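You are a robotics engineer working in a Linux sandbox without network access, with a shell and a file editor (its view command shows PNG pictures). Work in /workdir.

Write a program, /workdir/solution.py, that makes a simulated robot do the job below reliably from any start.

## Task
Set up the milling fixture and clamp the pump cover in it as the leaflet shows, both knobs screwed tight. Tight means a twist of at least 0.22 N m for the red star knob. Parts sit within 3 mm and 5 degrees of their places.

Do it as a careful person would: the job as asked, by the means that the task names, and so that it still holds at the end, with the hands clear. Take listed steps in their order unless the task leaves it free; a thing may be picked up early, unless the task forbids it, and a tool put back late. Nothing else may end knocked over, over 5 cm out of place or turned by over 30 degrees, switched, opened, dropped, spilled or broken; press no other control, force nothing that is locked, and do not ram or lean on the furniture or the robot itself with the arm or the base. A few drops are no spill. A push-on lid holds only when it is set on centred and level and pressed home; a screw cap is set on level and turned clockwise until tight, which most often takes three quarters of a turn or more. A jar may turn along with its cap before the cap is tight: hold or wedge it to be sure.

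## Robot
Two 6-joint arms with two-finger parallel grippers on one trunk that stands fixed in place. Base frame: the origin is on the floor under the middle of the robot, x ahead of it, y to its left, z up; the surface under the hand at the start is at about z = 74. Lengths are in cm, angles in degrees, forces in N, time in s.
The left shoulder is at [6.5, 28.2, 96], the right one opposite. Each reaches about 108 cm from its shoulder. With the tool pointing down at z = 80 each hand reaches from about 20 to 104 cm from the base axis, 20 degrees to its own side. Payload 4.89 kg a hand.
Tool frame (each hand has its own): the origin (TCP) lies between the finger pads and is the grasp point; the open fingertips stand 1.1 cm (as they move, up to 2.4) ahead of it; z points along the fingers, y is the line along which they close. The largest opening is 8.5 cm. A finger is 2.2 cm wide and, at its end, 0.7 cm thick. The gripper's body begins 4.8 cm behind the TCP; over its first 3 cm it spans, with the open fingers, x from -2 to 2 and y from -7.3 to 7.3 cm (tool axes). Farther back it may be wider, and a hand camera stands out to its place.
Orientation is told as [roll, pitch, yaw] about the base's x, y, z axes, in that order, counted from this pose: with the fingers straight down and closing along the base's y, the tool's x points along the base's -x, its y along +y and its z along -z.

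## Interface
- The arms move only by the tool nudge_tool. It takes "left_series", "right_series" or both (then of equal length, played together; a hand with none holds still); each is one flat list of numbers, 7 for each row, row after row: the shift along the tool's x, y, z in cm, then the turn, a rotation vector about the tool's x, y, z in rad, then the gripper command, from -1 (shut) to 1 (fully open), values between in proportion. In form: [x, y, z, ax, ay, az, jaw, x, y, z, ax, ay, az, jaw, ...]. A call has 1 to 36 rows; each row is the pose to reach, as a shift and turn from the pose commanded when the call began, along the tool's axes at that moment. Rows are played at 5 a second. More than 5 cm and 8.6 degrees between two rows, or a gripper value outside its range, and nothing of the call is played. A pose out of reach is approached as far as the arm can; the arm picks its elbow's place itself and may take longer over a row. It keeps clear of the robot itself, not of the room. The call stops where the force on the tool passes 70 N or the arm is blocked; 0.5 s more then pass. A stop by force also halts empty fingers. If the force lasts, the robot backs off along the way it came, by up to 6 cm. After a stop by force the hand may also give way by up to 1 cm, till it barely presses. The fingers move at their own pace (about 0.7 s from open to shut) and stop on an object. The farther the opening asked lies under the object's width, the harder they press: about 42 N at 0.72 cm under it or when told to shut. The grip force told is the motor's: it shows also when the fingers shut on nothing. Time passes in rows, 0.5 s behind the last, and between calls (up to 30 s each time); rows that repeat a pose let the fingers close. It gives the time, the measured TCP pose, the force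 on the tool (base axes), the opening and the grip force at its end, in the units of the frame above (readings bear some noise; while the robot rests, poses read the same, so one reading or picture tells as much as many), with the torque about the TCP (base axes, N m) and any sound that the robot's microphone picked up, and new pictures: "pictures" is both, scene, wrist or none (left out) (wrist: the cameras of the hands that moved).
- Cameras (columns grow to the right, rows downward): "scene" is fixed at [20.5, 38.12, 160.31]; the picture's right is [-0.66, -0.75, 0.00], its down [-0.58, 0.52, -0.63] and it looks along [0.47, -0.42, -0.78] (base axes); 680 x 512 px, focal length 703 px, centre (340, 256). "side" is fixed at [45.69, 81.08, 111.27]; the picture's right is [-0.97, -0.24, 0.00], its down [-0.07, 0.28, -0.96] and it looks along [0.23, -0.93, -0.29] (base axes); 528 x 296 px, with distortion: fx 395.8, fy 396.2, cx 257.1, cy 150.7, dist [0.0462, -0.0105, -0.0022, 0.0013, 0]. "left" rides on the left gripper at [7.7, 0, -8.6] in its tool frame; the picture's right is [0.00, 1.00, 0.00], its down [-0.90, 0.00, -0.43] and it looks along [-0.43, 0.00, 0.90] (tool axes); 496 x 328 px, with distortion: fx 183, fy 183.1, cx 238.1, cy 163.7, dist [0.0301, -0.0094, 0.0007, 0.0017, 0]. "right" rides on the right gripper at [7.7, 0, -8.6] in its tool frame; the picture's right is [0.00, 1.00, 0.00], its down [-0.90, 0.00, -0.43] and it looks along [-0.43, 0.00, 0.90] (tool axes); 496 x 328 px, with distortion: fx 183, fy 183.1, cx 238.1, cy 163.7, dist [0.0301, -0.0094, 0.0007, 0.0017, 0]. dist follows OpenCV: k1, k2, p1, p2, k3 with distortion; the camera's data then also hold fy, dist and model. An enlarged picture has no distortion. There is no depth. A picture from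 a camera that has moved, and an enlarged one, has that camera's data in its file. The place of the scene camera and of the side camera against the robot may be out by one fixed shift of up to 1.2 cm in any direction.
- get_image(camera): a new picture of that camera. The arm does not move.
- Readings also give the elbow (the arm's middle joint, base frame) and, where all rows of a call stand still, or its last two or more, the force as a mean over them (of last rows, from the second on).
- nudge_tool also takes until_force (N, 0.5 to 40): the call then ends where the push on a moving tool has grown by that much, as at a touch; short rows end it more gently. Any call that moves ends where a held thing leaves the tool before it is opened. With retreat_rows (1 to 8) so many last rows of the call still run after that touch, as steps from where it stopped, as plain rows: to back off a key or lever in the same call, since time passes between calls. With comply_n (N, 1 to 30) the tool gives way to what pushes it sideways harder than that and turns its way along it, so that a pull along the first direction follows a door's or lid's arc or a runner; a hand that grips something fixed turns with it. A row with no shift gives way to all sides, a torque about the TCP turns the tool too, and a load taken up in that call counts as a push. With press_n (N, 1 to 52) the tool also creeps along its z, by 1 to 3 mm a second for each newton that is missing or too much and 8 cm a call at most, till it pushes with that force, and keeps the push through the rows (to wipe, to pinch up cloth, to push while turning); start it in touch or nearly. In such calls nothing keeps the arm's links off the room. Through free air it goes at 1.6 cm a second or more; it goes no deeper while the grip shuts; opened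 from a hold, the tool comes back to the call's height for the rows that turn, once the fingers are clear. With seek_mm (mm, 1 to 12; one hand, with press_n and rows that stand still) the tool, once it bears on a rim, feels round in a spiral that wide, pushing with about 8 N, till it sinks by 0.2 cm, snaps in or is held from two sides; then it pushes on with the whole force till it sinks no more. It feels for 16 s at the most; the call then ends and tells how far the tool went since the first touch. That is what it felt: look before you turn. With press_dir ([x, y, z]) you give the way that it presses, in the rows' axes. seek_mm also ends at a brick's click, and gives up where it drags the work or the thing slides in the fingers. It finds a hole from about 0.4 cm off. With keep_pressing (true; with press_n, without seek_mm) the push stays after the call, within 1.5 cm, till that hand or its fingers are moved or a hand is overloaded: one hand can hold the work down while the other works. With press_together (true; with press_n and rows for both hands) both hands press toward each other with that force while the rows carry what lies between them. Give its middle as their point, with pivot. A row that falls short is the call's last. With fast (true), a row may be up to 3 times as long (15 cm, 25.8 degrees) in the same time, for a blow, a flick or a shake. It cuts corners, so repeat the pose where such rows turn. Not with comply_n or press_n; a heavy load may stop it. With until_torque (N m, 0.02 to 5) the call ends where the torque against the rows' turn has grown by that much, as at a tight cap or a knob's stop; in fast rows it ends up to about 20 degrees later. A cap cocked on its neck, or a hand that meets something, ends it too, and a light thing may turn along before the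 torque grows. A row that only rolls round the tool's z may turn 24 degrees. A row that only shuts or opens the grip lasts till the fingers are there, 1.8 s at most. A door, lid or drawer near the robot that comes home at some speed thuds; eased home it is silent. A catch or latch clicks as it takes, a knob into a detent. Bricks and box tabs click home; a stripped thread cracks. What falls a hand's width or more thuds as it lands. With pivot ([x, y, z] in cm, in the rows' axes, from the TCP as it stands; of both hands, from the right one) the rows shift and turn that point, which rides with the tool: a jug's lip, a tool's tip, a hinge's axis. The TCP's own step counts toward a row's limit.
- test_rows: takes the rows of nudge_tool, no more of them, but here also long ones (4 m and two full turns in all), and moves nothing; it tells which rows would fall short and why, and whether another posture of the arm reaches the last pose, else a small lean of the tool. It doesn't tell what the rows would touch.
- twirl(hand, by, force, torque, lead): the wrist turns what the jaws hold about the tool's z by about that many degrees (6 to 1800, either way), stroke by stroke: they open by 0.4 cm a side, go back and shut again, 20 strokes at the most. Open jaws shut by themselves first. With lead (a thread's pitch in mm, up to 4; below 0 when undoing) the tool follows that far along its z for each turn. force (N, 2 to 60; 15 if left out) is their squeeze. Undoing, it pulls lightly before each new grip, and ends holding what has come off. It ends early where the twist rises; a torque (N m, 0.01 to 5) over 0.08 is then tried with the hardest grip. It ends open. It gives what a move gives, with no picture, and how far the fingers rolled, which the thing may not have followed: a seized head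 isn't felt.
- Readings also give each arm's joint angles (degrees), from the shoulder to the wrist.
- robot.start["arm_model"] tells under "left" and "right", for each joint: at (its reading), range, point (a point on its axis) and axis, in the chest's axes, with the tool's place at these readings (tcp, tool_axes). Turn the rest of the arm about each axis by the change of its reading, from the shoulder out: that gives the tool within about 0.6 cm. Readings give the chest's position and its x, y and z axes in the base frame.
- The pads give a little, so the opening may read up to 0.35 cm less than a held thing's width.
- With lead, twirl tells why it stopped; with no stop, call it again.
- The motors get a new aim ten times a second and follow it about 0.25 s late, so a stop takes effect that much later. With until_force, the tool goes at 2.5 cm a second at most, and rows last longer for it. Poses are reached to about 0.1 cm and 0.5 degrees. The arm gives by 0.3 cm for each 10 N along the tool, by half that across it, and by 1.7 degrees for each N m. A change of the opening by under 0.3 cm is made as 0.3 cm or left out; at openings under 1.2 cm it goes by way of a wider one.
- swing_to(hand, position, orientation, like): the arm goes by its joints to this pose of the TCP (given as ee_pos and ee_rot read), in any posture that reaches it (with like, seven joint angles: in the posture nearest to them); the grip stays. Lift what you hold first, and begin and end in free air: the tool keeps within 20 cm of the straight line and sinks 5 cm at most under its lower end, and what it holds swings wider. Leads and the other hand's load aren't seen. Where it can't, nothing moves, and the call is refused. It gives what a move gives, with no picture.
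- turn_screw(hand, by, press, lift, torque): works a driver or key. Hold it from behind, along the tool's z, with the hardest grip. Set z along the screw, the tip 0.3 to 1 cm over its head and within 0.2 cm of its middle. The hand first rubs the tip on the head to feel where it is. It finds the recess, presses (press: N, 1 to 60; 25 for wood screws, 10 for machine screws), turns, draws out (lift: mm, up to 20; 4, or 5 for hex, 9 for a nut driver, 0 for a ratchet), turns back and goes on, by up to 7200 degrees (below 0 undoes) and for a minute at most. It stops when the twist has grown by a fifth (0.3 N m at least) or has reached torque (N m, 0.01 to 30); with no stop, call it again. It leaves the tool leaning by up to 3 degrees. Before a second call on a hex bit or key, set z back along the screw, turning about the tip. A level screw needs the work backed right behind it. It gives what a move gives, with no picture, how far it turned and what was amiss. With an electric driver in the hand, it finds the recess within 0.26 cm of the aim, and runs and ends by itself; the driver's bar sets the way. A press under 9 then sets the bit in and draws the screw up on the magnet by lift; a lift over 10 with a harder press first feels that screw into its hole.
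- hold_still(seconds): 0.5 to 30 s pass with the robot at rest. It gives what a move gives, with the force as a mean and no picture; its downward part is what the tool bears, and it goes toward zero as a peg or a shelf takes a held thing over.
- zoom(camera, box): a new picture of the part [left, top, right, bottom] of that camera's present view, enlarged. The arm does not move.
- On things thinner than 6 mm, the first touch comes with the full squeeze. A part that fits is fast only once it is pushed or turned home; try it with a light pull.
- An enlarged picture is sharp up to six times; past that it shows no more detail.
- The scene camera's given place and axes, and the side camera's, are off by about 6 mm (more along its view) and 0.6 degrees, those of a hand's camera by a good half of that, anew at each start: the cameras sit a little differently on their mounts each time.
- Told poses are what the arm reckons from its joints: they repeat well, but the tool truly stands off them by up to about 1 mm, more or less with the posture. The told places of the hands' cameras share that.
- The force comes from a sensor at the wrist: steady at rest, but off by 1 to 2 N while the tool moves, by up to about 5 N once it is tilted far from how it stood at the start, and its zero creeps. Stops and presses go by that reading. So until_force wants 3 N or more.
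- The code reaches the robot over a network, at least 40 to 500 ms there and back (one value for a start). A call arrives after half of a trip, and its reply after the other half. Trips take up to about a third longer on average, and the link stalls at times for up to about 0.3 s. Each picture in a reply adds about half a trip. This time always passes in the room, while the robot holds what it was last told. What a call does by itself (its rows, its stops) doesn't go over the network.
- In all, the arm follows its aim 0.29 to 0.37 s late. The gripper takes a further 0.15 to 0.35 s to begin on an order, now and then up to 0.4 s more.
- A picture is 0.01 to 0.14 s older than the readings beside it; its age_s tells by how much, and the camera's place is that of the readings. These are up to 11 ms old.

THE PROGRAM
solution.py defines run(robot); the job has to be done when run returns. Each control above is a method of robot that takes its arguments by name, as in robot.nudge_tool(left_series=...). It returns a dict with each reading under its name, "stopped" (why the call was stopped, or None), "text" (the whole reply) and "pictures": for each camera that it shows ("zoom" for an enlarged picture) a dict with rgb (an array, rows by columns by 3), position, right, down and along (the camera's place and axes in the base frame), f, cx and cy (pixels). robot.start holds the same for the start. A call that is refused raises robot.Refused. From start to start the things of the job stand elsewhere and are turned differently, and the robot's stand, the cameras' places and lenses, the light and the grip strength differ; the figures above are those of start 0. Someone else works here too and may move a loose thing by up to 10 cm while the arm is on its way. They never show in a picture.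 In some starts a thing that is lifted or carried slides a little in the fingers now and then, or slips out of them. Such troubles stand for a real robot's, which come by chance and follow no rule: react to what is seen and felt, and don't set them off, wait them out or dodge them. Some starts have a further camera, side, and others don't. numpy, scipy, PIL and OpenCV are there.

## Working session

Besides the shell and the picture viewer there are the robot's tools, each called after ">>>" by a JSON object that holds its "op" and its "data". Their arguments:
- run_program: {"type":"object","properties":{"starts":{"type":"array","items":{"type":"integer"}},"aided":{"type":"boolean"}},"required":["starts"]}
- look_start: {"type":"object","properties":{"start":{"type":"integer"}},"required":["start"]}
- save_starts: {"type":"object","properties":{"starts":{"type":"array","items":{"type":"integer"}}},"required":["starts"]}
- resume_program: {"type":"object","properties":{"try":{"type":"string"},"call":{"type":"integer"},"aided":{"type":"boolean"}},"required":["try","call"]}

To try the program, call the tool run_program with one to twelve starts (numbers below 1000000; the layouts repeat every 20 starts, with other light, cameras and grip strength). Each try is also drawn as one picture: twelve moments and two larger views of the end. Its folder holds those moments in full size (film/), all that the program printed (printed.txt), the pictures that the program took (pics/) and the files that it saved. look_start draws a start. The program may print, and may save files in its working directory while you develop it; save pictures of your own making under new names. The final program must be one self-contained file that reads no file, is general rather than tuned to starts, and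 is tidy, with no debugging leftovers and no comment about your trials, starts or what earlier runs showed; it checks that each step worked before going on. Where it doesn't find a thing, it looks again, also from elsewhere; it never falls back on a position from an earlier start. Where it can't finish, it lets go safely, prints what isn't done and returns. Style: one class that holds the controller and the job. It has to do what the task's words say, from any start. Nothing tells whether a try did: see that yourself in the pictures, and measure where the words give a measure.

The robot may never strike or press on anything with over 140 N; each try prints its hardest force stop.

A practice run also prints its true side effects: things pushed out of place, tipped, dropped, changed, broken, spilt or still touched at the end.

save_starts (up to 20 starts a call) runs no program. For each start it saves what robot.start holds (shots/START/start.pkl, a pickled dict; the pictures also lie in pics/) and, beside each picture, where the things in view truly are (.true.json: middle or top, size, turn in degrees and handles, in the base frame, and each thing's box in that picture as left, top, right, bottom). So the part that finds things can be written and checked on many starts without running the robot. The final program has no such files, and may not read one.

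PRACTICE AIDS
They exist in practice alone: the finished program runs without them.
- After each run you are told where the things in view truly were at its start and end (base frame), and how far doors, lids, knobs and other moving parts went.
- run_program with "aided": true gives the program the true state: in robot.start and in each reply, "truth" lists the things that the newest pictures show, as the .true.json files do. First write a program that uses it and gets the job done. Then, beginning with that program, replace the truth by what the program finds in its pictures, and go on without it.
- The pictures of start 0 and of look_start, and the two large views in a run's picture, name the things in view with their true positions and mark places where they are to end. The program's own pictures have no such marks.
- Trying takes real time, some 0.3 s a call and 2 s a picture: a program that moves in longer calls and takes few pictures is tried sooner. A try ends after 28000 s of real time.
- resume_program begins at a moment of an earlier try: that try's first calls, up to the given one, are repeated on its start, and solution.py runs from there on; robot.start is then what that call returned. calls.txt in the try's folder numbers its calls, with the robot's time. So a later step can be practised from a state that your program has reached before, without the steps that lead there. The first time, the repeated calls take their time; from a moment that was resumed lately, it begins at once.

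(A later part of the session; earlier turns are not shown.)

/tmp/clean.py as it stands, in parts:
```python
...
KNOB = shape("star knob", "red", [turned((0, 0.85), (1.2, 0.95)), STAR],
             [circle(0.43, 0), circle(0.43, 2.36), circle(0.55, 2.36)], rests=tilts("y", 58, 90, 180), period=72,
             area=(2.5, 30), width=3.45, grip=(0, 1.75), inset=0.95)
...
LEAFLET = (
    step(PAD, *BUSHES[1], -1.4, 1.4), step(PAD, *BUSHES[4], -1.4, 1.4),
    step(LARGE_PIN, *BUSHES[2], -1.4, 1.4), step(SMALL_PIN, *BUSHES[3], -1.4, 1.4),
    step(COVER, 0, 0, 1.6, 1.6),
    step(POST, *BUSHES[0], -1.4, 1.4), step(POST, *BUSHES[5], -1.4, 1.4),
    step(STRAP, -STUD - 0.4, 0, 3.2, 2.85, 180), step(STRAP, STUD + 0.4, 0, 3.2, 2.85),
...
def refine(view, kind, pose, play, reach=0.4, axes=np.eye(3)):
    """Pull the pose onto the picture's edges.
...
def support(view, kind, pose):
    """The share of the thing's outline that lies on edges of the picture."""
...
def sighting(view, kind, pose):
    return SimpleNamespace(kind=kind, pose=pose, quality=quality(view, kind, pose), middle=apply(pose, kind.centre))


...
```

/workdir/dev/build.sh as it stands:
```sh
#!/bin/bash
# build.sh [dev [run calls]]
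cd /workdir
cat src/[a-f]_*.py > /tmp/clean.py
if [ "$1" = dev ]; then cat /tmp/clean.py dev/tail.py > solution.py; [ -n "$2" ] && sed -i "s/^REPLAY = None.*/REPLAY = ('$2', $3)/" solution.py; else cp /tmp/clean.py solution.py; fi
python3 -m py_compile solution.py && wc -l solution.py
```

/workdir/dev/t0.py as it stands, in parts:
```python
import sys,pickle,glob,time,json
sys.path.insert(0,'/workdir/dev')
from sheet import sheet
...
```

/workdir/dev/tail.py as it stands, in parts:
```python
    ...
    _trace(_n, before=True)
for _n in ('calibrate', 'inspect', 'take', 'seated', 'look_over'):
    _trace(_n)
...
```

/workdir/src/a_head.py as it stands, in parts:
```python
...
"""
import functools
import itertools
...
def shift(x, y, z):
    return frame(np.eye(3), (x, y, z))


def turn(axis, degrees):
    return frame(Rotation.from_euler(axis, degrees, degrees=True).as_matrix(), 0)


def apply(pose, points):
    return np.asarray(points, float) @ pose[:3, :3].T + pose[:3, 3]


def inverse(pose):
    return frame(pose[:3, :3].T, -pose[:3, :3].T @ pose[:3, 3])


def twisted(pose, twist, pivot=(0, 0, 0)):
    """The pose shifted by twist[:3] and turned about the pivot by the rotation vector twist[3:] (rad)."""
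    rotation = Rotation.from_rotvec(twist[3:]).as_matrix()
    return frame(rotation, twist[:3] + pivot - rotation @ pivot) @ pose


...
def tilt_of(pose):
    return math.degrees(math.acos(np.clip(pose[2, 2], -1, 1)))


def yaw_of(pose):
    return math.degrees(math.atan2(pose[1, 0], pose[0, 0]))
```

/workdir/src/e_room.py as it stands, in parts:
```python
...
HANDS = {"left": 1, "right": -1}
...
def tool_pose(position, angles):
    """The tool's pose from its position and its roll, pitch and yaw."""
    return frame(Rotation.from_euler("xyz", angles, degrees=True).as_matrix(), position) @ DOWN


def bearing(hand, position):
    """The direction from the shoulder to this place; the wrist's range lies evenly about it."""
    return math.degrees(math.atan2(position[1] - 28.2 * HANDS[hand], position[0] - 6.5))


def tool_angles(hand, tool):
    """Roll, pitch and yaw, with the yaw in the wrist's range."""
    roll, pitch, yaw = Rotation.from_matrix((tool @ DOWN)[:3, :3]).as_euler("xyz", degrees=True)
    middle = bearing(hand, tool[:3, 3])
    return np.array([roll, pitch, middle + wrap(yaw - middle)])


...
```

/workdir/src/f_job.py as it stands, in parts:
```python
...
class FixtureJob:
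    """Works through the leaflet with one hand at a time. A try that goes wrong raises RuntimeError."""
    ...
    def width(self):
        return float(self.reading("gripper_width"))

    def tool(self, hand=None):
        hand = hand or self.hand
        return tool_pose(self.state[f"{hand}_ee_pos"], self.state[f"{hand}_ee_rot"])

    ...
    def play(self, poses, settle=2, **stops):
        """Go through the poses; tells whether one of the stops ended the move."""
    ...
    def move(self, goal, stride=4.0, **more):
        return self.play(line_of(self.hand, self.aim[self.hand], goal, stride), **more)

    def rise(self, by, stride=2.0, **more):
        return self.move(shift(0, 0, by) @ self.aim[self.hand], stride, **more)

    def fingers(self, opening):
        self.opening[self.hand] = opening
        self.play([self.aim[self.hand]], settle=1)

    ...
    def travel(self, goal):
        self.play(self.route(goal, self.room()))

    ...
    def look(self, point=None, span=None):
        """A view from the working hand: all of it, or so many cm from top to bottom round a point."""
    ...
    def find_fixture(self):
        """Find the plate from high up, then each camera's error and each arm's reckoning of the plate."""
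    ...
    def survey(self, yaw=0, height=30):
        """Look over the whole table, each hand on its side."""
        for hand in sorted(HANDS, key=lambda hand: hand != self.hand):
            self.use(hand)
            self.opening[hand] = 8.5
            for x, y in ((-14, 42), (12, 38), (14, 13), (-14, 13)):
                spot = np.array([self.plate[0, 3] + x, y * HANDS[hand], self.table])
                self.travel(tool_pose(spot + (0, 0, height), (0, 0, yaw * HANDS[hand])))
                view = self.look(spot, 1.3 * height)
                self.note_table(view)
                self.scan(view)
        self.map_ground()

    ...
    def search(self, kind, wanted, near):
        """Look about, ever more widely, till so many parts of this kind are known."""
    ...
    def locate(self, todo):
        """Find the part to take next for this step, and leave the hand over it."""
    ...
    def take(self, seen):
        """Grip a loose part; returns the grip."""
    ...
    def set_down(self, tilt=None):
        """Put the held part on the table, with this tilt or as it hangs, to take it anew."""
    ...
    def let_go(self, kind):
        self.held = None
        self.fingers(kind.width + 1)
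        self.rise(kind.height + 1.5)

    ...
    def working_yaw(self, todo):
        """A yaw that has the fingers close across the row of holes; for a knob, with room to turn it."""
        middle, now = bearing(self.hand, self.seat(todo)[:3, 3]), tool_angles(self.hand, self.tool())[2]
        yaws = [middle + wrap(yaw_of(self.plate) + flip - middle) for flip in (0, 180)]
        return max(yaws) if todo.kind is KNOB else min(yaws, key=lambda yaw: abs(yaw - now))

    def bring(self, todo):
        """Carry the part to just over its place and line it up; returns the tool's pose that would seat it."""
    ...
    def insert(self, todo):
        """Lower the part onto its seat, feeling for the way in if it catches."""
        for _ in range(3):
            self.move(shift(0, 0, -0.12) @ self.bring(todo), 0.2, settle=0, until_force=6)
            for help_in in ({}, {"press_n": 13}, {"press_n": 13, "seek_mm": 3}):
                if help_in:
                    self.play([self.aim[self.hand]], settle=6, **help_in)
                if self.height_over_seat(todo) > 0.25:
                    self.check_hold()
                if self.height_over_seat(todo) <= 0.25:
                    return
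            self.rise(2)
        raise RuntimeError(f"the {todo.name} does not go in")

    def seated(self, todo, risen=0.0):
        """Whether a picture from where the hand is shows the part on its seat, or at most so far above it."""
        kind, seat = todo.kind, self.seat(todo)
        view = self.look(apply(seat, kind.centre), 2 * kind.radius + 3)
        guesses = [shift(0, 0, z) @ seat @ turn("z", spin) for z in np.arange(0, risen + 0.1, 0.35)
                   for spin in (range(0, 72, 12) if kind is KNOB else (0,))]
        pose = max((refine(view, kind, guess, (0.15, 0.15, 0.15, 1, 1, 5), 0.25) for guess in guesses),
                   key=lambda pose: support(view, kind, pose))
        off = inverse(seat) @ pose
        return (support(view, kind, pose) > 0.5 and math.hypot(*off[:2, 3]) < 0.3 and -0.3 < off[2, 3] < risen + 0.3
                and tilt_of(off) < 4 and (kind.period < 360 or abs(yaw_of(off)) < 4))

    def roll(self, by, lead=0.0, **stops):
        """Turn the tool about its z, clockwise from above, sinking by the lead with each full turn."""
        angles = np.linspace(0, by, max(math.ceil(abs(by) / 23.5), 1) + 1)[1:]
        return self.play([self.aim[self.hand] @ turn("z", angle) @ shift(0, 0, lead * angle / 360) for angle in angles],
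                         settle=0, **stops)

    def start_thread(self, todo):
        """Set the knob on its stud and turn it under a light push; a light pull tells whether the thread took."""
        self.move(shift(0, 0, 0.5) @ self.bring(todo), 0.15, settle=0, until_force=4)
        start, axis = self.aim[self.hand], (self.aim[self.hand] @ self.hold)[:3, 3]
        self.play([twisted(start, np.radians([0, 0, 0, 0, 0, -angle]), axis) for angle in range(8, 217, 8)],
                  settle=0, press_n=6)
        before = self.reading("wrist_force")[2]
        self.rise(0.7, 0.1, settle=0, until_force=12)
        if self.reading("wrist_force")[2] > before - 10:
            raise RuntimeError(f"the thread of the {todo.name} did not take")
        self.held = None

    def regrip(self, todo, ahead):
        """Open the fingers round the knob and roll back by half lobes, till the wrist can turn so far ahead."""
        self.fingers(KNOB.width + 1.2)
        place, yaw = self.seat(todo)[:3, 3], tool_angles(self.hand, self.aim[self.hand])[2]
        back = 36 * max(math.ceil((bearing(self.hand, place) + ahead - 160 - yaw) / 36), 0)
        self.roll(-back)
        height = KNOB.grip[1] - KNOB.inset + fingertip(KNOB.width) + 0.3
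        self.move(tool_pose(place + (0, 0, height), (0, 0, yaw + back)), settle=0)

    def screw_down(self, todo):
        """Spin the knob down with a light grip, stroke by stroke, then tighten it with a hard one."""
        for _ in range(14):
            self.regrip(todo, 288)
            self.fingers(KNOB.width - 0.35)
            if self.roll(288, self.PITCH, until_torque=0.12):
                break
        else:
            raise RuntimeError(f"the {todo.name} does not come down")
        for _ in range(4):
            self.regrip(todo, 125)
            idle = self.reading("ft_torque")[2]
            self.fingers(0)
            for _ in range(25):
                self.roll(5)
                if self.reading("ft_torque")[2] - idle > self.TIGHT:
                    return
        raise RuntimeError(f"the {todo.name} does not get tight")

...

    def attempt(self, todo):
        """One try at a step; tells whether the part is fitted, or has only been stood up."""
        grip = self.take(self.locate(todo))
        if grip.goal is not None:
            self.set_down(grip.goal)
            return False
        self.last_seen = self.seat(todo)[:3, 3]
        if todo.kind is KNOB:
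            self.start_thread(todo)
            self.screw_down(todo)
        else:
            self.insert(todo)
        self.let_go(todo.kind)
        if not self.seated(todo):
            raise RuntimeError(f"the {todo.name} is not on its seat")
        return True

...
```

>>> {"op": "run_program", "data": {"starts": [1,11]}}

```text
start 1: the program ran to its end; ended at 879 s after 372 calls; force stops 0; side effects: none; picture: runs/011_start1/film.png
truly, at the start (base frame, cm): rest pad middle [76.9, 24.3, 75.5], turned 146.0 degrees; heel post middle [79.0, 29.3, 76.3], turned 22.0 degrees; rest pad middle [74.5, 6.2, 75.5], turned 42.0 degrees; heel post middle [43.7, 13.7, 76.3], turned -149.0 degrees; large locating pin middle [78.5, 12.5, 76.3], turned -170.0 degrees; small locating pin middle [48.2, 29.0, 76.3], turned -95.0 degrees; aluminium pump cover middle [47.1, -6.0, 74.8], turned -145.0 degrees; strap clamp middle [75.5, -4.0, 74.6], turned -52.0 degrees; thick washer middle [74.7, -19.7, 74.4], turned -74.0 degrees; strap clamp middle [63.3, -21.5, 74.6], turned 169.0 degrees; thick washer middle [71.0, -29.5, 74.4], turned -111.0 degrees; red star knob middle [82.3, -34.4, 75.1], turned 77.0 degrees; red star knob middle [69.5, -39.9, 75.1], turned -148.0 degrees; white pin stand middle [61.5, 28.0, 75.0], turned -90.0 degrees
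truly, at the end (base frame, cm): rest pad middle [62.5, -5.4, 77.5], turned -146.0 degrees; heel post middle [62.5, -11.8, 78.3], turned 108.0 degrees; rest pad middle [62.5, 5.4, 77.5], turned -33.0 degrees; heel post middle [62.5, 11.8, 78.3], turned 140.0 degrees; large locating pin middle [61.7, 2.0, 78.3], turned 107.0 degrees; small locating pin middle [63.4, -2.2, 78.3], turned -8.0 degrees; aluminium pump cover middle [62.4, 0.1, 79.8], turned -90.0 degrees; strap clamp middle [62.5, 9.0, 81.2], turned 91.0 degrees; thick washer middle [62.5, 8.6, 82.2], turned 15.0 degrees; strap clamp middle [62.5, -9.0, 81.2], turned -90.0 degrees; thick washer middle [62.4, -8.6, 82.2], turned 159.0 degrees; red star knob middle [62.5, 8.6, 83.7], turned 112.0 degrees; red star knob middle [62.5, -8.6, 83.7], turned -101.0 degrees; white pin stand middle [61.5, 28.0, 75.0], turned -90.0 degrees
 3.32  
      #282 {'until_torque': 0.12} rows 13 pos [62.43, 8.56, 85.96] F [1.8, -2.5, 0.1] Tz 0.04 w 3.32  
      #287 {'until_torque': 0.12} rows 13 pos [62.44, 8.56, 85.97] F [1.7, -2.8, 0.5] Tz 0.05 w 3.32  
      #292 {'until_torque': 0.12} rows 13 pos [62.49, 8.55, 85.98] F [0.9, 1.1, -0.9] Tz -0.07 w 3.32 stopped in row 13 (right hand): the torque grew by the amount asked; the commanded pose is 
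  [719s #303 r] screw_down(star knob (left)) -> None Tz [-0.11  0.08  0.55]
  [722s #306 r] seated(star knob (left)) -> True 
[722s #306 r] attempt(star knob (right)) ...
  [729s #309 r] look_over([ 69.43 -39.82  75.23]) -> None 
  [729s #310 r] inspect(<star knob [ 69.43 -39.86  75.22] tilt 0 yaw 14 q 0.80>) -> <star knob [ 69.45 -39.84  75.24] tilt 0 yaw 14 q 0.89> 
      #314 {'until_force': 7} rows 9 pos [69.42, -39.86, 77.25] F [0.7, 0.3, 0.3] Tz 0.03 w 4.48  
  [741s #315 r] take(<star knob [ 69.45 -39.84  75.24] tilt 0 yaw 14 q 0.89>) -> <grip at [ 69.45 -39.84  77.14] lean 0 yaw -4 goal None> 
  [747s #317 r] check_hold() -> True <[-0.04  0.02  3.26] tilt 179.0 yaw 161.6>
      #319 {'until_force': 4} rows 8 pos [62.47, -8.66, 86.58] F [0.9, 0.8, 1.0] Tz 0.02 w 3.32 stopped in row 8 (right hand): the force on the tool changed by as much as was asked; the  
      #320 {'press_n': 6} rows 27 pos [62.53, -8.52, 86.48] F [1.7, 0.4, 6.9] Tz 0.05 w 3.32  
      #321 {'until_force': 12} rows 8 pos [62.53, -8.53, 86.48] F [5.9, 3.1, -8.7] Tz 0.03 w 3.32  
[762s #321 r] screw_down(star knob (right)) ...
      #326 {'until_torque': 0.12} rows 13 pos [62.48, -8.57, 85.95] F [0.7, 0.5, 0.4] Tz 0.04 w 3.32  
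      #331 {'until_torque': 0.12} rows 13 pos [62.46, -8.62, 85.96] F [1.4, -1.8, 3.5] Tz 0.04 w 3.32  
      #336 {'until_torque': 0.12} rows 13 pos [62.44, -8.63, 85.91] F [1.2, -2.4, 0.2] Tz 0.05 w 3.32  
      #341 {'until_torque': 0.12} rows 13 pos [62.45, -8.63, 85.9] F [1.9, -2.3, 0.5] Tz 0.03 w 3.32  
      #346 {'until_torque': 0.12} rows 13 pos [62.47, -8.63, 85.96] F [1.4, -0.7, 0.4] Tz 0.04 w 3.32  
      #351 {'until_torque': 0.12} rows 13 pos [62.44, -8.66, 85.86] F [2.5, -2.5, 0.4] Tz 0.06 w 3.32  
      #356 {'until_torque': 0.12} rows 13 pos [62.5, -8.66, 85.95] F [1.3, 0.7, 0.4] Tz -0.09 w 3.32 stopped in row 11 (right hand): the torque grew by the amount asked; the commanded pose is 
  [869s #368 r] screw_down(star knob (right)) -> None Tz [-0.1   0.06  0.46]
  [873s #371 r] seated(star knob (right)) -> True 
END t 879.0 calls 372 cpu 66

start 11: the program ran to its end; ended at 677 s after 316 calls; force stops 1, the hardest at 86 N; side effects: fx knob0 is still touched; picture: runs/011_start11/film.png
truly, at the start (base frame, cm): rest pad middle [69.8, 15.5, 75.5], turned -123.0 degrees; heel post middle [64.0, 18.9, 76.3], turned -6.0 degrees; rest pad middle [63.1, 38.9, 75.5], turned -59.0 degrees; heel post middle [45.3, 37.0, 76.3], turned -90.0 degrees; large locating pin middle [70.9, 25.8, 76.3], turned 136.0 degrees; small locating pin middle [70.2, 5.3, 76.3], turned 82.0 degrees; aluminium pump cover middle [43.1, 13.5, 74.8], turned -115.0 degrees; strap clamp middle [39.9, -1.3, 74.6], turned 83.0 degrees; thick washer middle [58.9, -23.0, 74.4], turned 128.0 degrees; strap clamp middle [70.7, -8.7, 74.6], turned 68.0 degrees; thick washer middle [53.7, -22.0, 74.4], turned -122.0 degrees; red star knob middle [42.9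, -30.1, 75.1], turned 63.0 degrees; red star knob middle [48.7, -20.6, 75.1], turned -80.0 degrees; white pin stand middle [56.5, 28.0, 75.0], turned -90.0 degrees; leaflet middle [88.7, -7.2, 87.3], turned -96.0 degrees
truly, at the end (base frame, cm): rest pad middle [57.5, 5.4, 77.5], turned 157.0 degrees; heel post middle [57.5, 11.9, 78.3], turned -80.0 degrees; rest pad middle [57.5, -5.4, 77.5], turned 25.0 degrees; heel post middle [57.5, -11.7, 78.3], turned -13.0 degrees; large locating pin middle [56.7, 2.0, 78.3], turned 50.0 degrees; small locating pin middle [58.4, -2.2, 78.3], turned 18.0 degrees; aluminium pump cover middle [57.6, 0.0, 79.8], turned -90.0 degrees; strap clamp middle [57.5, 9.1, 81.2], turned 90.0 degrees; thick washer middle [57.5, -8.6, 82.2], turned -154.0 degrees; strap clamp middle [57.6, -9.1, 81.2], turned -90.0 degrees; thick washer middle [57.6, 8.6, 82.2], turned -45.0 degrees; red star knob middle [57.5, -8.6, 84.4], turned -32.0 degrees; red star knob middle [57.5, 8.6, 83.7], turned -65.0 degrees; leaflet middle [88.7, -7.2, 87.3], turned -96.0 degrees; white pin stand middle [56.5, 28.0, 75.0], turned -90.0 degrees
ows 13 pos [57.58, 8.6, 86.08] F [0.2, -0.8, 3.5] Tz 0.05 w 3.31  
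      #261 {'until_torque': 0.12} rows 13 pos [57.6, 8.63, 86.06] F [0.2, -0.6, -0.5] Tz 0.05 w 3.31  
      #266 {'until_torque': 0.12} rows 13 pos [57.61, 8.67, 86.01] F [-2.0, 0.3, -0.8] Tz 0.04 w 3.31  
      #271 {'until_torque': 0.12} rows 13 pos [57.58, 8.69, 86.06] F [-1.0, 4.6, -0.7] Tz 0.05 w 3.31  
      #276 {'until_torque': 0.12} rows 13 pos [57.6, 8.66, 86.05] F [-2.3, 0.9, 0.1] Tz 0.04 w 3.31  
      #281 {'until_torque': 0.12} rows 13 pos [57.61, 8.67, 86.04] F [-1.0, 3.5, -0.3] Tz 0.05 w 3.31  
      #286 {'until_torque': 0.12} rows 13 pos [57.57, 8.65, 86.11] F [0.2, 1.0, -0.4] Tz -0.13 w 3.31 stopped in row 12 (right hand): the torque grew by the amount asked; the commanded pose is 
  [636s #296 r] screw_down(star knob (left)) -> None Tz [-0.16  0.01  0.46]
  [639s #299 r] seated(star knob (left)) -> True 
[639s #299 r] attempt(star knob (right)) ...
  [644s #302 r] look_over([ 43.03 -30.07  75.35]) -> None 
  [644s #303 r] inspect(<star knob [ 43.04 -30.12  75.35] tilt 0 yaw 9 q 0.82>) -> <star knob [ 43.02 -30.11  75.36] tilt 0 yaw 9 q 0.91> 
      #307 {'until_force': 7} rows 9 pos [42.97, -30.09, 77.3] F [0.9, 0.1, -0.2] Tz 0.02 w 4.52  
  [654s #308 r] take(<star knob [ 43.02 -30.11  75.36] tilt 0 yaw 9 q 0.91>) -> <grip at [ 43.02 -30.11  77.27] lean 0 yaw -9 goal None> 
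  [660s #310 r] check_hold() -> True <[-0.05 -0.01  3.15] tilt 180.0 yaw 161.9>
      #312 {'until_force': 4} rows 8 pos [57.62, -8.65, 86.64] F [0.3, 0.3, 0.1] Tz 0.02 w 3.31 stopped in row 8 (right hand): the force on the tool changed by as much as was asked; the  
      #313 {'press_n': 6} rows 27 pos [57.62, -8.55, 86.56] F [-5.2, 1.1, 6.8] Tz 0.05 w 3.31  
      #314 {'until_force': 12} rows 8 pos [57.62, -8.55, 86.56] F [-1.6, -0.3, -2.5] Tz -0.02 w 3.31 stopped in row 8 (right hand): the force on the tool changed by as much as was asked; the  
Trying again: the thread of the star knob (right) did not take.
[674s #314 r] recover() ...
[674s #314 r] set_down() ...
      #316 {} rows 26 pos [57.33, -9.16, 87.53] F [4.6, 1.1, -2.6] Tz -0.02 w 3.36 stopped in row 7 (right hand): the force on the tool passed its limit at 86 N (the reading 
Stopped: the right arm did not get through: stopped in row 7 (right hand): the force on the tool passed its limit at 86 N (the readings are from after the stop); the commanded pose is now the measured one.
Not done: star knob (right)
END t 677.0 calls 316 cpu 64
```

View /workdir/runs/011_start1/film.png

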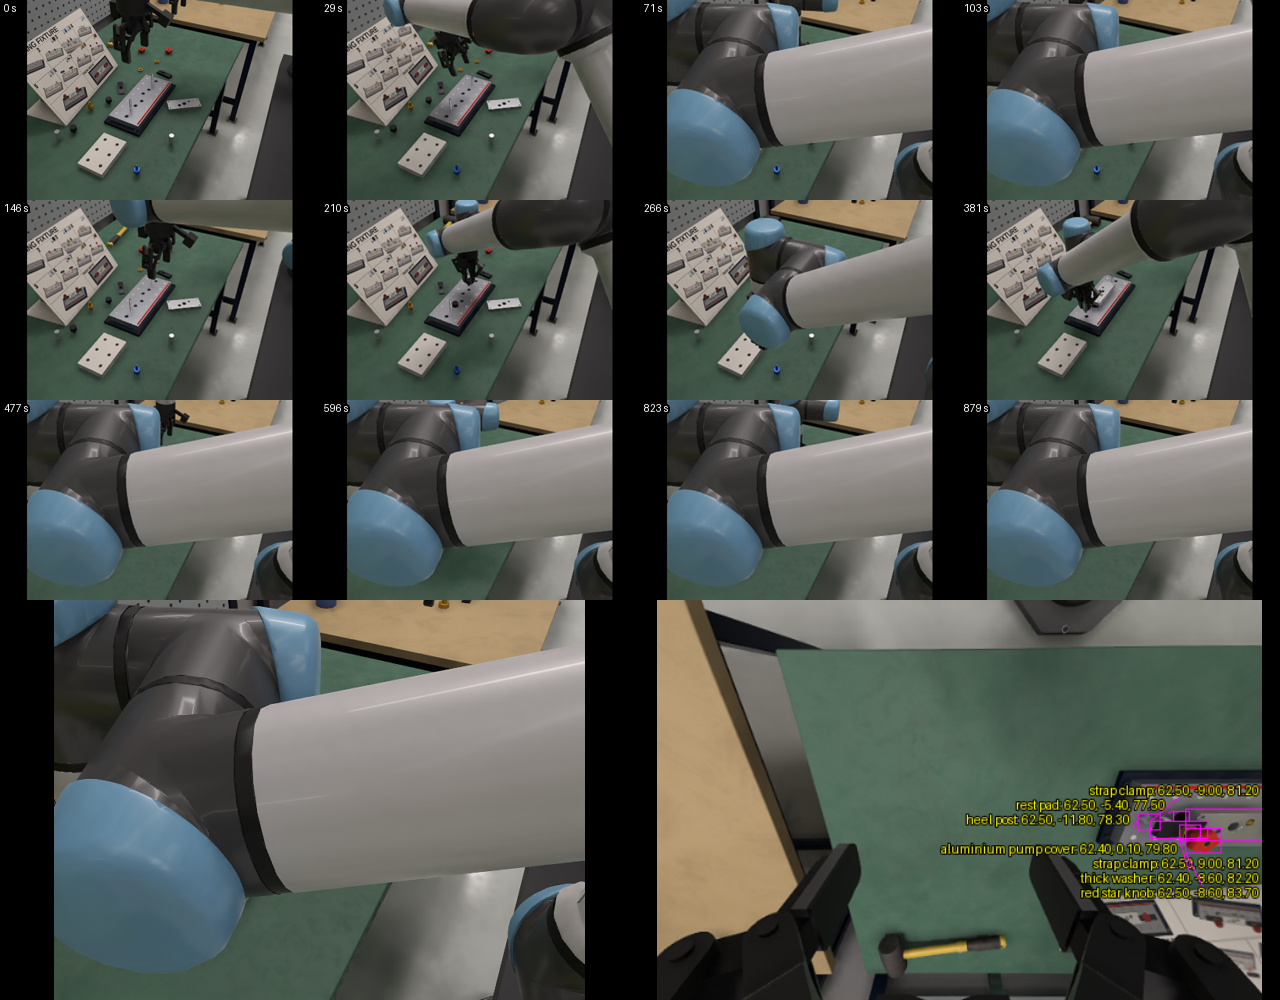

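```bash
cd /workdir; cut -c1-190 runs/011_start1/printed.txt | head -150; cat runs/011_start1/events.txt
```

```text
  [42s #22 l] calibrate(<[63.05 -0.64 77.4 ] tilt 0.0 yaw -89.6>) -> <[62.56  0.04 77.43] tilt 0.0 yaw -90.1> 
  [80s #37 r] calibrate(<[62.56  0.04 77.43] tilt 0.0 yaw -90.1>) -> <[62.44  0.01 77.44] tilt 0.0 yaw -90.0> 
  [146s #55 l] survey() -> None 
      <strap [ 63.13 -21.52  74.63] tilt 0 yaw 170 q 0.74>
      <star knob [ 69.46 -39.9   75.22] tilt 0 yaw 14 q 0.74>
      <star knob [ 82.25 -34.38  75.22] tilt 0 yaw 23 q 0.78>
      <washer [ 70.89 -29.46  74.43] tilt 0 yaw -0 q 0.82>
      <washer [ 74.63 -19.71  74.43] tilt 0 yaw 0 q 0.81>
      <large pin [78.59 12.53 76.33] tilt 0 yaw 0 q 0.77>
      <strap [75.52 -3.93 74.64] tilt 0 yaw -52 q 0.69>
      <rest pad [74.61  6.19 75.54] tilt 0 yaw 0 q 0.82>
      <pump cover [47.16 -5.88 74.86] tilt 0 yaw -145 q 0.77>
      <small pin [48.32 28.98 76.34] tilt 0 yaw 0 q 0.86>
      <rest pad [76.98 24.29 75.54] tilt 0 yaw -0 q 0.84>
      <heel post [79.07 29.3  76.33] tilt 0 yaw 0 q 0.80>
      <heel post [43.78 13.69 76.33] tilt 0 yaw 0 q 0.79>
      <unknown thing [ 36.37 -14.07  76.04] tilt 0 yaw 0 q 0.00>
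      <unknown thing [57.69 26.36 76.04] tilt 0 yaw 0 q 0.00>
      <unknown thing [57.33 32.48 76.04] tilt 0 yaw 0 q 0.00>
[146s #55 l] attempt(rest pad (left)) ...
  [156s #58 l] look_over([74.61  6.19 75.54]) -> None 
  [156s #59 l] inspect(<rest pad [74.58  6.22 75.55] tilt 0 yaw 1 q 0.86>) -> <rest pad [74.59  6.24 75.54] tilt 0 yaw -1 q 0.89> 
      #63 {'until_force': 7} rows 9 pos [74.65, 6.27, 77.98] F [-0.1, 0.5, -0.4] Tz 0.02 w 3.4  
  [167s #64 l] take(<rest pad [74.59  6.24 75.54] tilt 0 yaw -1 q 0.89>) -> <grip at [74.59  6.24 78.  ] lean 0 yaw -16 goal None> 
  [172s #66 l] check_hold() -> True <[-0.04  0.02  4.06] tilt 179.2 yaw 164.8>
      #68 {'until_force': 6} rows 12 pos [62.55, 5.38, 81.28] F [-0.6, -0.1, 0.4] Tz 0.01 w 2.36 stopped in row 9 (left hand): the force on the tool changed by as much as was asked; the c 
  [178s #69 l] check_hold() -> True <[-0.05  0.02  4.05] tilt 179.4 yaw 164.8>
      #70 {'press_n': 13} rows 7 pos [62.54, 5.36, 80.0] F [-4.5, -2.4, 13.9] Tz 0.04 w 2.36  
  [181s #70 l] insert(rest pad (left)) -> None height -0.08
  [186s #73 l] seated(rest pad (left)) -> True 
[186s #73 l] attempt(rest pad (right)) ...
  [191s #76 l] look_over([76.98 24.29 75.54]) -> None 
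  [191s #77 l] inspect(<rest pad [77.   24.3  75.54] tilt 0 yaw -0 q 0.86>) -> <rest pad [77.01 24.32 75.53] tilt 0 yaw 1 q 0.87> 
      #81 {'until_force': 7} rows 9 pos [76.99, 24.37, 78.0] F [-0.1, 0.1, -0.3] Tz 0.01 w 3.4  
  [203s #82 l] take(<rest pad [77.01 24.32 75.53] tilt 0 yaw 1 q 0.87>) -> <grip at [77.01 24.32 77.99] lean 0 yaw 22 goal None> 
  [210s #84 l] check_hold() -> True <[0.01 0.02 4.04] tilt 180.0 yaw -159.9>
      #86 {'until_force': 6} rows 12 pos [62.54, -5.31, 80.01] F [0.0, 0.7, 1.5] Tz -0.01 w 2.36  
  [216s #86 l] insert(rest pad (right)) -> None height -0.06
  [220s #89 l] seated(rest pad (right)) -> True 
[220s #89 l] attempt(large pin (left)) ...
  [225s #92 l] look_over([78.61 12.57 76.33]) -> None 
  [225s #93 l] inspect(<large pin [78.63 12.55 76.33] tilt 0 yaw 1 q 0.77>) -> <large pin [78.66 12.57 76.34] tilt 0 yaw 1 q 0.88> 
      #97 {'until_force': 7} rows 12 pos [78.6, 12.55, 77.96] F [0.3, 0.7, -0.3] Tz 0.02 w 3.0  
  [238s #98 l] take(<large pin [78.66 12.57 76.34] tilt 0 yaw 1 q 0.88>) -> <grip at [78.66 12.57 77.99] lean 0 yaw -7 goal None> 
  [242s #100 l] check_hold() -> True <[-0.07  0.03  3.98] tilt 179.3 yaw 172.8>
      #102 {'until_force': 6} rows 12 pos [61.77, 1.98, 81.17] F [-0.2, -0.4, -1.1] Tz 0.01 w 2.0 stopped in row 9 (left hand): the force on the tool changed by as much as was asked; the c 
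  [248s #103 l] check_hold() -> True <[-0.05  0.04  3.99] tilt 179.5 yaw 172.8>
      #104 {'press_n': 13} rows 7 pos [61.74, 1.99, 79.96] F [-0.7, -1.5, 11.4] Tz 0.01 w 2.0  
  [251s #104 l] insert(large pin (left)) -> None height -0.06
  [256s #107 l] seated(large pin (left)) -> True 
[256s #107 l] attempt(small pin (right)) ...
  [261s #110 l] look_over([48.32 28.98 76.34]) -> None 
  [261s #111 l] inspect(<small pin [48.3  28.99 76.34] tilt 0 yaw 0 q 0.81>) -> <small pin [48.32 29.01 76.33] tilt 0 yaw -0 q 0.86> 
      #115 {'until_force': 7} rows 12 pos [48.34, 29.04, 77.99] F [0.4, 0.2, 0.3] Tz 0.0 w 3.04  
  [277s #116 l] take(<small pin [48.32 29.01 76.33] tilt 0 yaw -0 q 0.86>) -> <grip at [48.32 29.01 77.99] lean 0 yaw 3 goal None> 
  [283s #118 l] check_hold() -> True <[0.01 0.02 4.03] tilt 180.0 yaw -176.9>
      #120 {'until_force': 6} rows 12 pos [63.5, -2.15, 81.28] F [-0.3, 0.8, 1.1] Tz 0.0 w 1.96 stopped in row 9 (left hand): the force on the tool changed by as much as was asked; the c 
  [289s #121 l] check_hold() -> True <[0.03 0.03 4.02] tilt 179.4 yaw -176.9>
      #122 {'press_n': 13} rows 7 pos [63.47, -2.09, 80.6] F [-2.1, -0.1, -0.4] Tz 0.02 w 1.96  
  [292s #123 l] check_hold() -> True <[0.03 0.03 4.02] tilt 179.5 yaw -176.8>
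      #124 {'press_n': 13, 'seek_mm': 3} rows 7 pos [63.4, -2.03, 79.98] F [0.3, -1.5, 0.5] Tz -0.02 w 1.96 stopped in row 7 (left hand): it sank and bears again, or is held from two sides; 
  [305s #124 l] insert(small pin (right)) -> None height -0.06
  [310s #127 l] seated(small pin (right)) -> True 
[310s #127 l] attempt(pump cover (middle)) ...
  [322s #131 r] look_over([47.16 -5.88 74.86]) -> None 
  [322s #132 r] inspect(<pump cover [47.04 -6.   74.85] tilt 0 yaw -145 q 0.84>) -> <pump cover [47.05 -5.98 74.83] tilt 0 yaw -145 q 0.80> 
      #136 {'until_force': 7} rows 9 pos [47.01, -5.96, 76.24] F [0.1, 0.2, 1.0] Tz 0.02 w 6.0  
  [335s #137 r] take(<pump cover [47.05 -5.98 74.83] tilt 0 yaw -145 q 0.80>) -> <grip at [47.05 -5.98 76.28] lean 0 yaw 35 goal None> 
  [339s #139 r] check_hold() -> True <[-0.03 -0.01  2.3 ] tilt 178.9 yaw 0.1>
      #141 {'until_force': 6} rows 13 pos [62.42, 0.03, 81.28] F [-0.2, -0.2, -1.0] Tz 0.02 w 5.0  
  [346s #141 r] insert(pump cover (middle)) -> None height -0.06
  [349s #144 r] seated(pump cover (middle)) -> True 
[349s #144 r] attempt(heel post (left)) ...
  [361s #148 l] look_over([43.78 13.69 76.33]) -> None 
  [361s #149 l] inspect(<heel post [43.75 13.7  76.33] tilt 0 yaw 0 q 0.80>) -> <heel post [43.78 13.71 76.33] tilt 0 yaw -0 q 0.78> 
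      #153 {'until_force': 7} rows 12 pos [43.83, 13.75, 78.27] F [-0.2, 0.1, 1.3] Tz 0.0 w 2.84  
  [377s #154 l] take(<heel post [43.78 13.71 76.33] tilt 0 yaw -0 q 0.78>) -> <grip at [43.78 13.71 78.26] lean 0 yaw -17 goal None> 
  [381s #156 l] check_hold() -> True <[-0.03  0.03  4.25] tilt 179.4 yaw 162.9>
      #158 {'until_force': 6} rows 12 pos [62.52, 11.78, 80.28] F [-1.0, -2.9, 2.7] Tz 0.0 w 1.8  
  [387s #158 l] insert(heel post (left)) -> None height 0.00
  [392s #161 l] seated(heel post (left)) -> True 
[392s #161 l] attempt(heel post (right)) ...
  [397s #164 l] look_over([79.11 29.34 76.34]) -> None 
  [397s #165 l] inspect(<heel post [79.05 29.35 76.34] tilt 0 yaw 0 q 0.81>) -> <heel post [79.1  29.37 76.33] tilt 0 yaw 0 q 0.81> 
      #169 {'until_force': 7} rows 12 pos [79.14, 29.36, 78.26] F [-0.4, -0.1, 0.2] Tz 0.01 w 2.84  
  [410s #170 l] take(<heel post [79.1  29.37 76.33] tilt 0 yaw 0 q 0.81>) -> <grip at [79.1  29.37 78.26] lean 0 yaw 4 goal None> 
  [418s #172 l] check_hold() -> True <[0.04 0.03 4.28] tilt 179.3 yaw -175.6>
      #174 {'until_force': 6} rows 12 pos [62.55, -11.69, 80.29] F [0.2, 0.6, 1.7] Tz 0.01 w 1.8  
  [424s #174 l] insert(heel post (right)) -> None height -0.02
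  [428s #177 l] seated(heel post (right)) -> True 
[428s #177 l] attempt(strap (left)) ...
  [441s #181 r] look_over([75.56 -3.88 74.61]) -> None 
  [441s #182 r] inspect(<strap [75.39 -3.95 74.62] tilt 0 yaw -52 q 0.87>) -> <strap [75.42 -3.94 74.67] tilt 0 yaw -52 q 0.89> 
      #186 {'until_force': 7} rows 8 pos [75.15, -3.67, 76.66] F [0.2, 0.2, 0.6] Tz 0.02 w 3.4  
  [453s #187 r] take(<strap [75.42 -3.94 74.67] tilt 0 yaw -52 q 0.89>) -> <grip at [75.17 -3.63 76.63] lean 0 yaw -52 goal None> 
  [459s #189 r] check_hold() -> True <[-0.35  0.    2.65] tilt 179.0 yaw -180.0>
      #191 {'until_force': 6} rows 19 pos [62.49, 8.65, 83.29] F [0.3, -0.9, 3.1] Tz 0.02 w 2.4  
  [467s #191 r] insert(strap (left)) -> None height 0.01
  [471s #194 r] seated(strap (left)) -> True 
[471s #194 r] attempt(strap (right)) ...
  [477s #197 r] look_over([ 63.13 -21.52  74.63]) -> None 
  [477s #198 r] inspect(<strap [ 63.18 -21.55  74.62] tilt 0 yaw 170 q 0.81>) -> <strap [ 63.22 -21.53  74.61] tilt 0 yaw 169 q 0.87> 
      #202 {'until_force': 7} rows 8 pos [63.61, -21.55, 76.55] F [0.1, 0.4, 0.5] Tz 0.02 w 3.4  
  [488s #203 r] take(<strap [ 63.22 -21.53  74.61] tilt 0 yaw 169 q 0.87>) -> <grip at [ 63.61 -21.6   76.57] lean 0 yaw -11 goal None> 
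  [494s #205 r] check_hold() -> True <[0.4  0.   2.57] tilt 178.9 yaw -0.2>
      #207 {'until_force': 6} rows 19 pos [62.46, -8.59, 83.14] F [0.4, 0.7, 0.1] Tz 0.03 w 2.4  
  [501s #207 r] insert(strap (right)) -> None height -0.07
  [505s #210 r] seated(strap (right)) -> True 
[505s #210 r] attempt(washer (left)) ...
  [510s #213 r] look_over([ 74.58 -19.67  74.43]) -> None 
  [510s #214 r] inspect(<washer [ 74.58 -19.67  74.43] tilt 0 yaw 0 q 0.83>) -> <washer [ 74.6  -19.65  74.43] tilt 0 yaw 0 q 0.84> 
      #218 {'until_force': 7} rows 7 pos [74.62, -19.63, 76.63] F [0.2, 0.3, 0.3] Tz 0.02 w 3.28  
  [522s #219 r] take(<washer [ 74.6  -19.65  74.43] tilt 0 yaw 0 q 0.84>) -> <grip at [ 74.6  -19.65  76.56] lean 0 yaw 3 goal None> 
  [528s #221 r] check_hold() -> True <[0.08 0.01 2.52] tilt 178.9 yaw -176.9>
      #223 {'until_force': 6} rows 13 pos [62.45, 8.68, 84.41] F [-0.1, 0.9, 0.9] Tz 0.02 w 2.24 stopped in row 13 (right hand): the force on the tool changed by as much as was asked; the 
  [534s #223 r] insert(washer (left)) -> None height 0.05
  [538s #226 r] seated(washer (left)) -> True 
[538s #226 r] attempt(washer (right)) ...
  [544s #229 r] look_over([ 70.95 -29.46  74.44]) -> None 
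  [544s #230 r] inspect(<washer [ 70.95 -29.47  74.44] tilt 0 yaw -0 q 0.83>) -> <washer [ 70.98 -29.45  74.43] tilt 0 yaw 0 q 0.83> 
      #234 {'until_force': 7} rows 7 pos [70.97, -29.45, 76.62] F [-0.5, 0.4, 0.4] Tz 0.02 w 3.28  
  [555s #235 r] take(<washer [ 70.98 -29.45  74.43] tilt 0 yaw 0 q 0.83>) -> <grip at [ 70.98 -29.45  76.56] lean 0 yaw -0 goal None> 
  [560s #237 r] check_hold() -> True <[0.05 0.01 2.51] tilt 179.5 yaw 179.6>
      #239 {'until_force': 6} rows 13 pos [62.43, -8.59, 84.42] F [-0.1, 0.7, 1.0] Tz 0.01 w 2.28 stopped in row 13 (right hand): the force on the tool changed by as much as was asked; the 
  [567s #239 r] insert(washer (right)) -> None height 0.07
  [571s #242 r] seated(washer (right)) -> True 
[571s #242 r] attempt(star knob (left)) ...
  [576s #245 r] look_over([ 82.17 -34.36  75.22]) -> None 
  [576s #246 r] inspect(<star knob [ 82.29 -34.39  75.22] tilt 0 yaw 23 q 0.81>) -> <star knob [ 82.29 -34.36  75.23] tilt 0 yaw 23 q 0.89> 
      #250 {'until_force': 7} rows 9 pos [82.31, -34.4, 77.11] F [0.2, 0.9, 0.7] Tz 0.01 w 4.52  
  [589s #251 r] take(<star knob [ 82.29 -34.36  75.23] tilt 0 yaw 23 q 0.89>) -> <grip at [ 82.29 -34.37  77.13] lean 0 yaw 5 goal None> 
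  [596s #253 r] check_hold() -> True <[0.06 0.01 3.15] tilt 178.9 yaw 161.9>
      #255 {'until_force': 4} rows 8 pos [62.47, 8.65, 86.45] F [0.3, 0.6, 0.9] Tz 0.01 w 3.32 stopped in row 8 (right hand): the force on the tool changed by as much as was asked; the  
      #256 {'press_n': 6} rows 27 pos [62.47, 8.59, 86.38] F [3.2, 1.9, 3.6] Tz 0.05 w 3.32  
      #257 {'until_force': 12} rows 8 pos [62.48, 8.59, 86.38] F [4.3, 3.4, -7.0] Tz 0.02 w 3.32  
[611s #257 r] screw_down(star knob (left)) ...
      #262 {'until_torque': 0.12} rows 13 pos [62.4, 8.5, 85.9] F [-1.2, -2.8, 0.6] Tz 0.02 w 3.32  
      #267 {'until_torque': 0.12} rows 13 pos [62.47, 8.58, 85.92] F [1.3, -2.3, 0.1] Tz 0.04 w 3.32  
      #272 {'until_torque': 0.12} rows 13 pos [62.44, 8.58, 85.93] F [0.8, -2.1, 0.2] Tz 0.03 w 3.32  
      #277 {'until_torque': 0.12} rows 13 pos [62.45, 8.57, 85.93] F [0.8, -2.2, 0.1] Tz 0.02 w 3.32  
      #282 {'until_torque': 0.12} rows 13 pos [62.43, 8.56, 85.96] F [1.8, -2.5, 0.1] Tz 0.04 w 3.32  
      #287 {'until_torque': 0.12} rows 13 pos [62.44, 8.56, 85.97] F [1.7, -2.8, 0.5] Tz 0.05 w 3.32  
      #292 {'until_torque': 0.12} rows 13 pos [62.49, 8.55, 85.98] F [0.9, 1.1, -0.9] Tz -0.07 w 3.32 stopped in row 13 (right hand): the torque grew by the amount asked; the commanded pose 
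  [719s #303 r] screw_down(star knob (left)) -> None Tz [-0.11  0.08  0.55]
  [722s #306 r] seated(star knob (left)) -> True 
[722s #306 r] attempt(star knob (right)) ...
  [729s #309 r] look_over([ 69.43 -39.82  75.23]) -> None 
  [729s #310 r] inspect(<star knob [ 69.43 -39.86  75.22] tilt 0 yaw 14 q 0.80>) -> <star knob [ 69.45 -39.84  75.24] tilt 0 yaw 14 q 0.89> 
      #314 {'until_force': 7} rows 9 pos [69.42, -39.86, 77.25] F [0.7, 0.3, 0.3] Tz 0.03 w 4.48  
  [741s #315 r] take(<star knob [ 69.45 -39.84  75.24] tilt 0 yaw 14 q 0.89>) -> <grip at [ 69.45 -39.84  77.14] lean 0 yaw -4 goal None> cat: runs/011_start1/events.txt: No such file or directory
```

```bash
cd /workdir; cat > dev/ed.py <<'E'
class Ed:
    def __init__(self,p): self.p='/workdir/src/'+p; self.s=open(self.p).read()
    def sub(self,a,b,n=1):
        assert self.s.count(a)>=1,('missing',a)
        assert n==0 or self.s.count(a)==n,('count',self.s.count(a),a)
        self.s=self.s.replace(a,b); return self
    def between(self,a,b,new):
        assert self.s.count(a)==1,('count',self.s.count(a),a)
        i=self.s.index(a); j=self.s.index(b,i+1) if b else len(self.s)
        self.s=self.s[:i]+new+self.s[j:]; return self
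    def save(self): open(self.p,'w').write(self.s)
E
python3 - <<'E'
import sys; sys.path.insert(0,'/workdir/dev')
from ed import Ed
e=Ed('f_job.py')
e.sub("for x, y in ((-14, 42), (12, 38), (14, 13), (-14, 13)):","for x, y in ((0, 28), (-14, 42), (12, 38), (14, 13), (-14, 13)):")
e.sub("self.play([self.aim[self.hand]], settle=6, **help_in)","self.play([self.aim[self.hand]], settle=11, **help_in)")
e.between("    def seated(","    def roll(",'''    def on_seat(self, todo, risen=0.0):
        """A sighting of the part on its seat, or at most so far above it, from where the hand is; else None."""
        kind, seat = todo.kind, self.seat(todo)
        view = self.look(apply(seat, kind.centre), 2 * kind.radius + 3)
        guesses = [shift(0, 0, z) @ seat @ turn("z", spin) for z in np.arange(0, risen + 0.1, 0.4)
                   for spin in (range(0, 72, 12) if kind is KNOB else (0,))]
        pose = max((refine(view, kind, guess, (0.15, 0.15, 0.15, 1, 1, 5), 0.25) for guess in guesses),
                   key=lambda pose: support(view, kind, pose))
        off = inverse(seat) @ pose
        good = (support(view, kind, pose) > 0.5 and math.hypot(*off[:2, 3]) < 0.3 and -0.3 < off[2, 3] < risen + 0.3
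                and tilt_of(off) < 4 and (kind.period < 360 or abs(yaw_of(off)) < 4))
        return sighting(view, kind, pose) if good else None

    def revisit(self, todo):
        """Go back over the seat, to see whether the part has ended up on it."""
        self.opening[self.hand] = 8.5
        self.travel(tool_pose(self.seat(todo)[:3, 3] + (0, 0, todo.kind.height + 5), (0, 0, self.working_yaw(todo))))
        return self.on_seat(todo, todo.lead_in if todo.kind is KNOB else 0)

''')
e.between("    def start_thread(","    def regrip(",'''    def thread_takes(self):
        """Turn the held knob on its stud under a light push; a light pull then tells whether the thread took."""
        start, axis = self.aim[self.hand], (self.aim[self.hand] @ self.hold)[:3, 3]
        room = tool_angles(self.hand, start)[2] - bearing(self.hand, axis) + 160
        self.play([twisted(start, np.radians([0, 0, 0, 0, 0, -angle]), axis)
                   for angle in np.arange(8, min(room, 217), 8)], settle=0, press_n=6)
        return self.rise(1.8, 0.1, settle=0, until_force=12)

    def start_thread(self, todo):
        """Set the knob on its stud, unless it is there already, and get its thread to take."""
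        if np.linalg.norm((self.tool() @ self.hold - self.seat(todo))[:2, 3]) < 0.5 and self.thread_takes():
            return
        for _ in range(3):
            self.move(shift(0, 0, 0.4) @ self.bring(todo), 0.15, settle=0, until_force=4)
            if self.thread_takes():
                return
        raise RuntimeError(f"the thread of the {todo.name} does not take")

''')
e.sub('''then tighten it with a hard one."""
''','''then tighten it with a hard one."""
        self.held = None
''')
e.between("    def attempt(",None,'''    def attempt(self, todo, seen=None):
        """One try at a step; tells whether the part is fitted, or has only been stood up."""
        grip = self.take(seen or self.locate(todo))
        if grip.goal is not None:
            self.set_down(grip.goal)
            return False
        self.last_seen = self.seat(todo)[:3, 3]
        if todo.kind is KNOB:
            self.start_thread(todo)
            self.screw_down(todo)
        else:
            self.insert(todo)
        self.let_go(todo.kind)
        if not self.on_seat(todo):
            raise RuntimeError(f"the {todo.name} is not on its seat")
        return True

    def recover(self):
        """After a try that went wrong: put down what the hand holds, and draw it back."""
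        if self.held:
            try:
                self.set_down()
            except RuntimeError:
                if self.held:
                    raise
        self.fingers(min(self.width() + 1.2, 8.5))
        self.rise(max(self.table + 16 - self.tool()[2, 3], 0))

    def carry_out(self, todo):
        troubled = False
        for _ in range(self.TRIES):
            try:
                there = troubled and np.linalg.norm((self.last_seen - self.seat(todo)[:3, 3])[:2]) < 3
                seen, troubled = self.revisit(todo) if there else None, False
                if seen and todo.kind is not KNOB or self.attempt(todo, seen):
                    return
            except RuntimeError as trouble:
                print(f"Trying again: {trouble}.")
                self.recover()
                troubled = True
        raise RuntimeError(f"the {todo.name} could not be fitted")

    def stand_clear(self):
        """Let go of whatever is held, once it rests on something, and take both hands away."""
        if self.held:
            self.rise(self.table - self.tool()[2, 3], 0.4, until_force=5)
            self.let_go(self.held)
        for self.hand in sorted(HANDS, key=lambda hand: hand != self.hand):
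            self.rise(max(self.table + 20 - self.tool()[2, 3], 0), settle=0)
            self.move(tool_pose((62, 30 * HANDS[self.hand], self.table + 34), (0, 0, 0)))

    def run(self):
        try:
            self.find_fixture()
            self.survey()
            for todo in LEAFLET:
                self.carry_out(todo)
                self.fitted.append(todo)
        except (RuntimeError, self.robot.Refused) as trouble:
            print(f"Stopped: {trouble}.")
            print("Not done:", ", ".join(later.name for later in LEAFLET[len(self.fitted):]))
        with contextlib.suppress(RuntimeError, self.robot.Refused):
            self.stand_clear()


def run(robot):
    FixtureJob(robot).run()
''')
e.save()
Ed('a_head.py').sub("import functools","import contextlib\nimport functools").save()
E
sed -i "s/'seated'/'on_seat', 'thread_takes'/" dev/tail.py; dev/build.sh dev
cat > dev/sum.py <<'E'
import sys,glob,re,os
for d in sorted(glob.glob(f'/workdir/runs/{sys.argv[1]}_*'),key=lambda d:int(d.split('start')[1])):
    L=open(d+'/printed.txt').read().split('\n')
    rim=sum('press_n\': 13}' in l for l in L); seek=sum('seek_mm' in l for l in L)
    print('==',d.split('/')[-1],[l for l in L if l.startswith('END')],'press',rim,'seek',seek,'surveys',sum('survey(' in l for l in L))
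    last=''
    for l in L:
        m=re.search(r'\[(\d+s #\d+ .)\]',l)
        if m: last=m.group(1)
        if l.startswith(('Trying','Stopped','Not done','Traceback')) or 'REFUSED' in l or 'passed its limit' in l or 'Error' in l or '!!' in l: print('   ',last,l[:150])
        elif 'set_down(' in l: print('   ',l[:100])
E
```

```text
1481 solution.py
```

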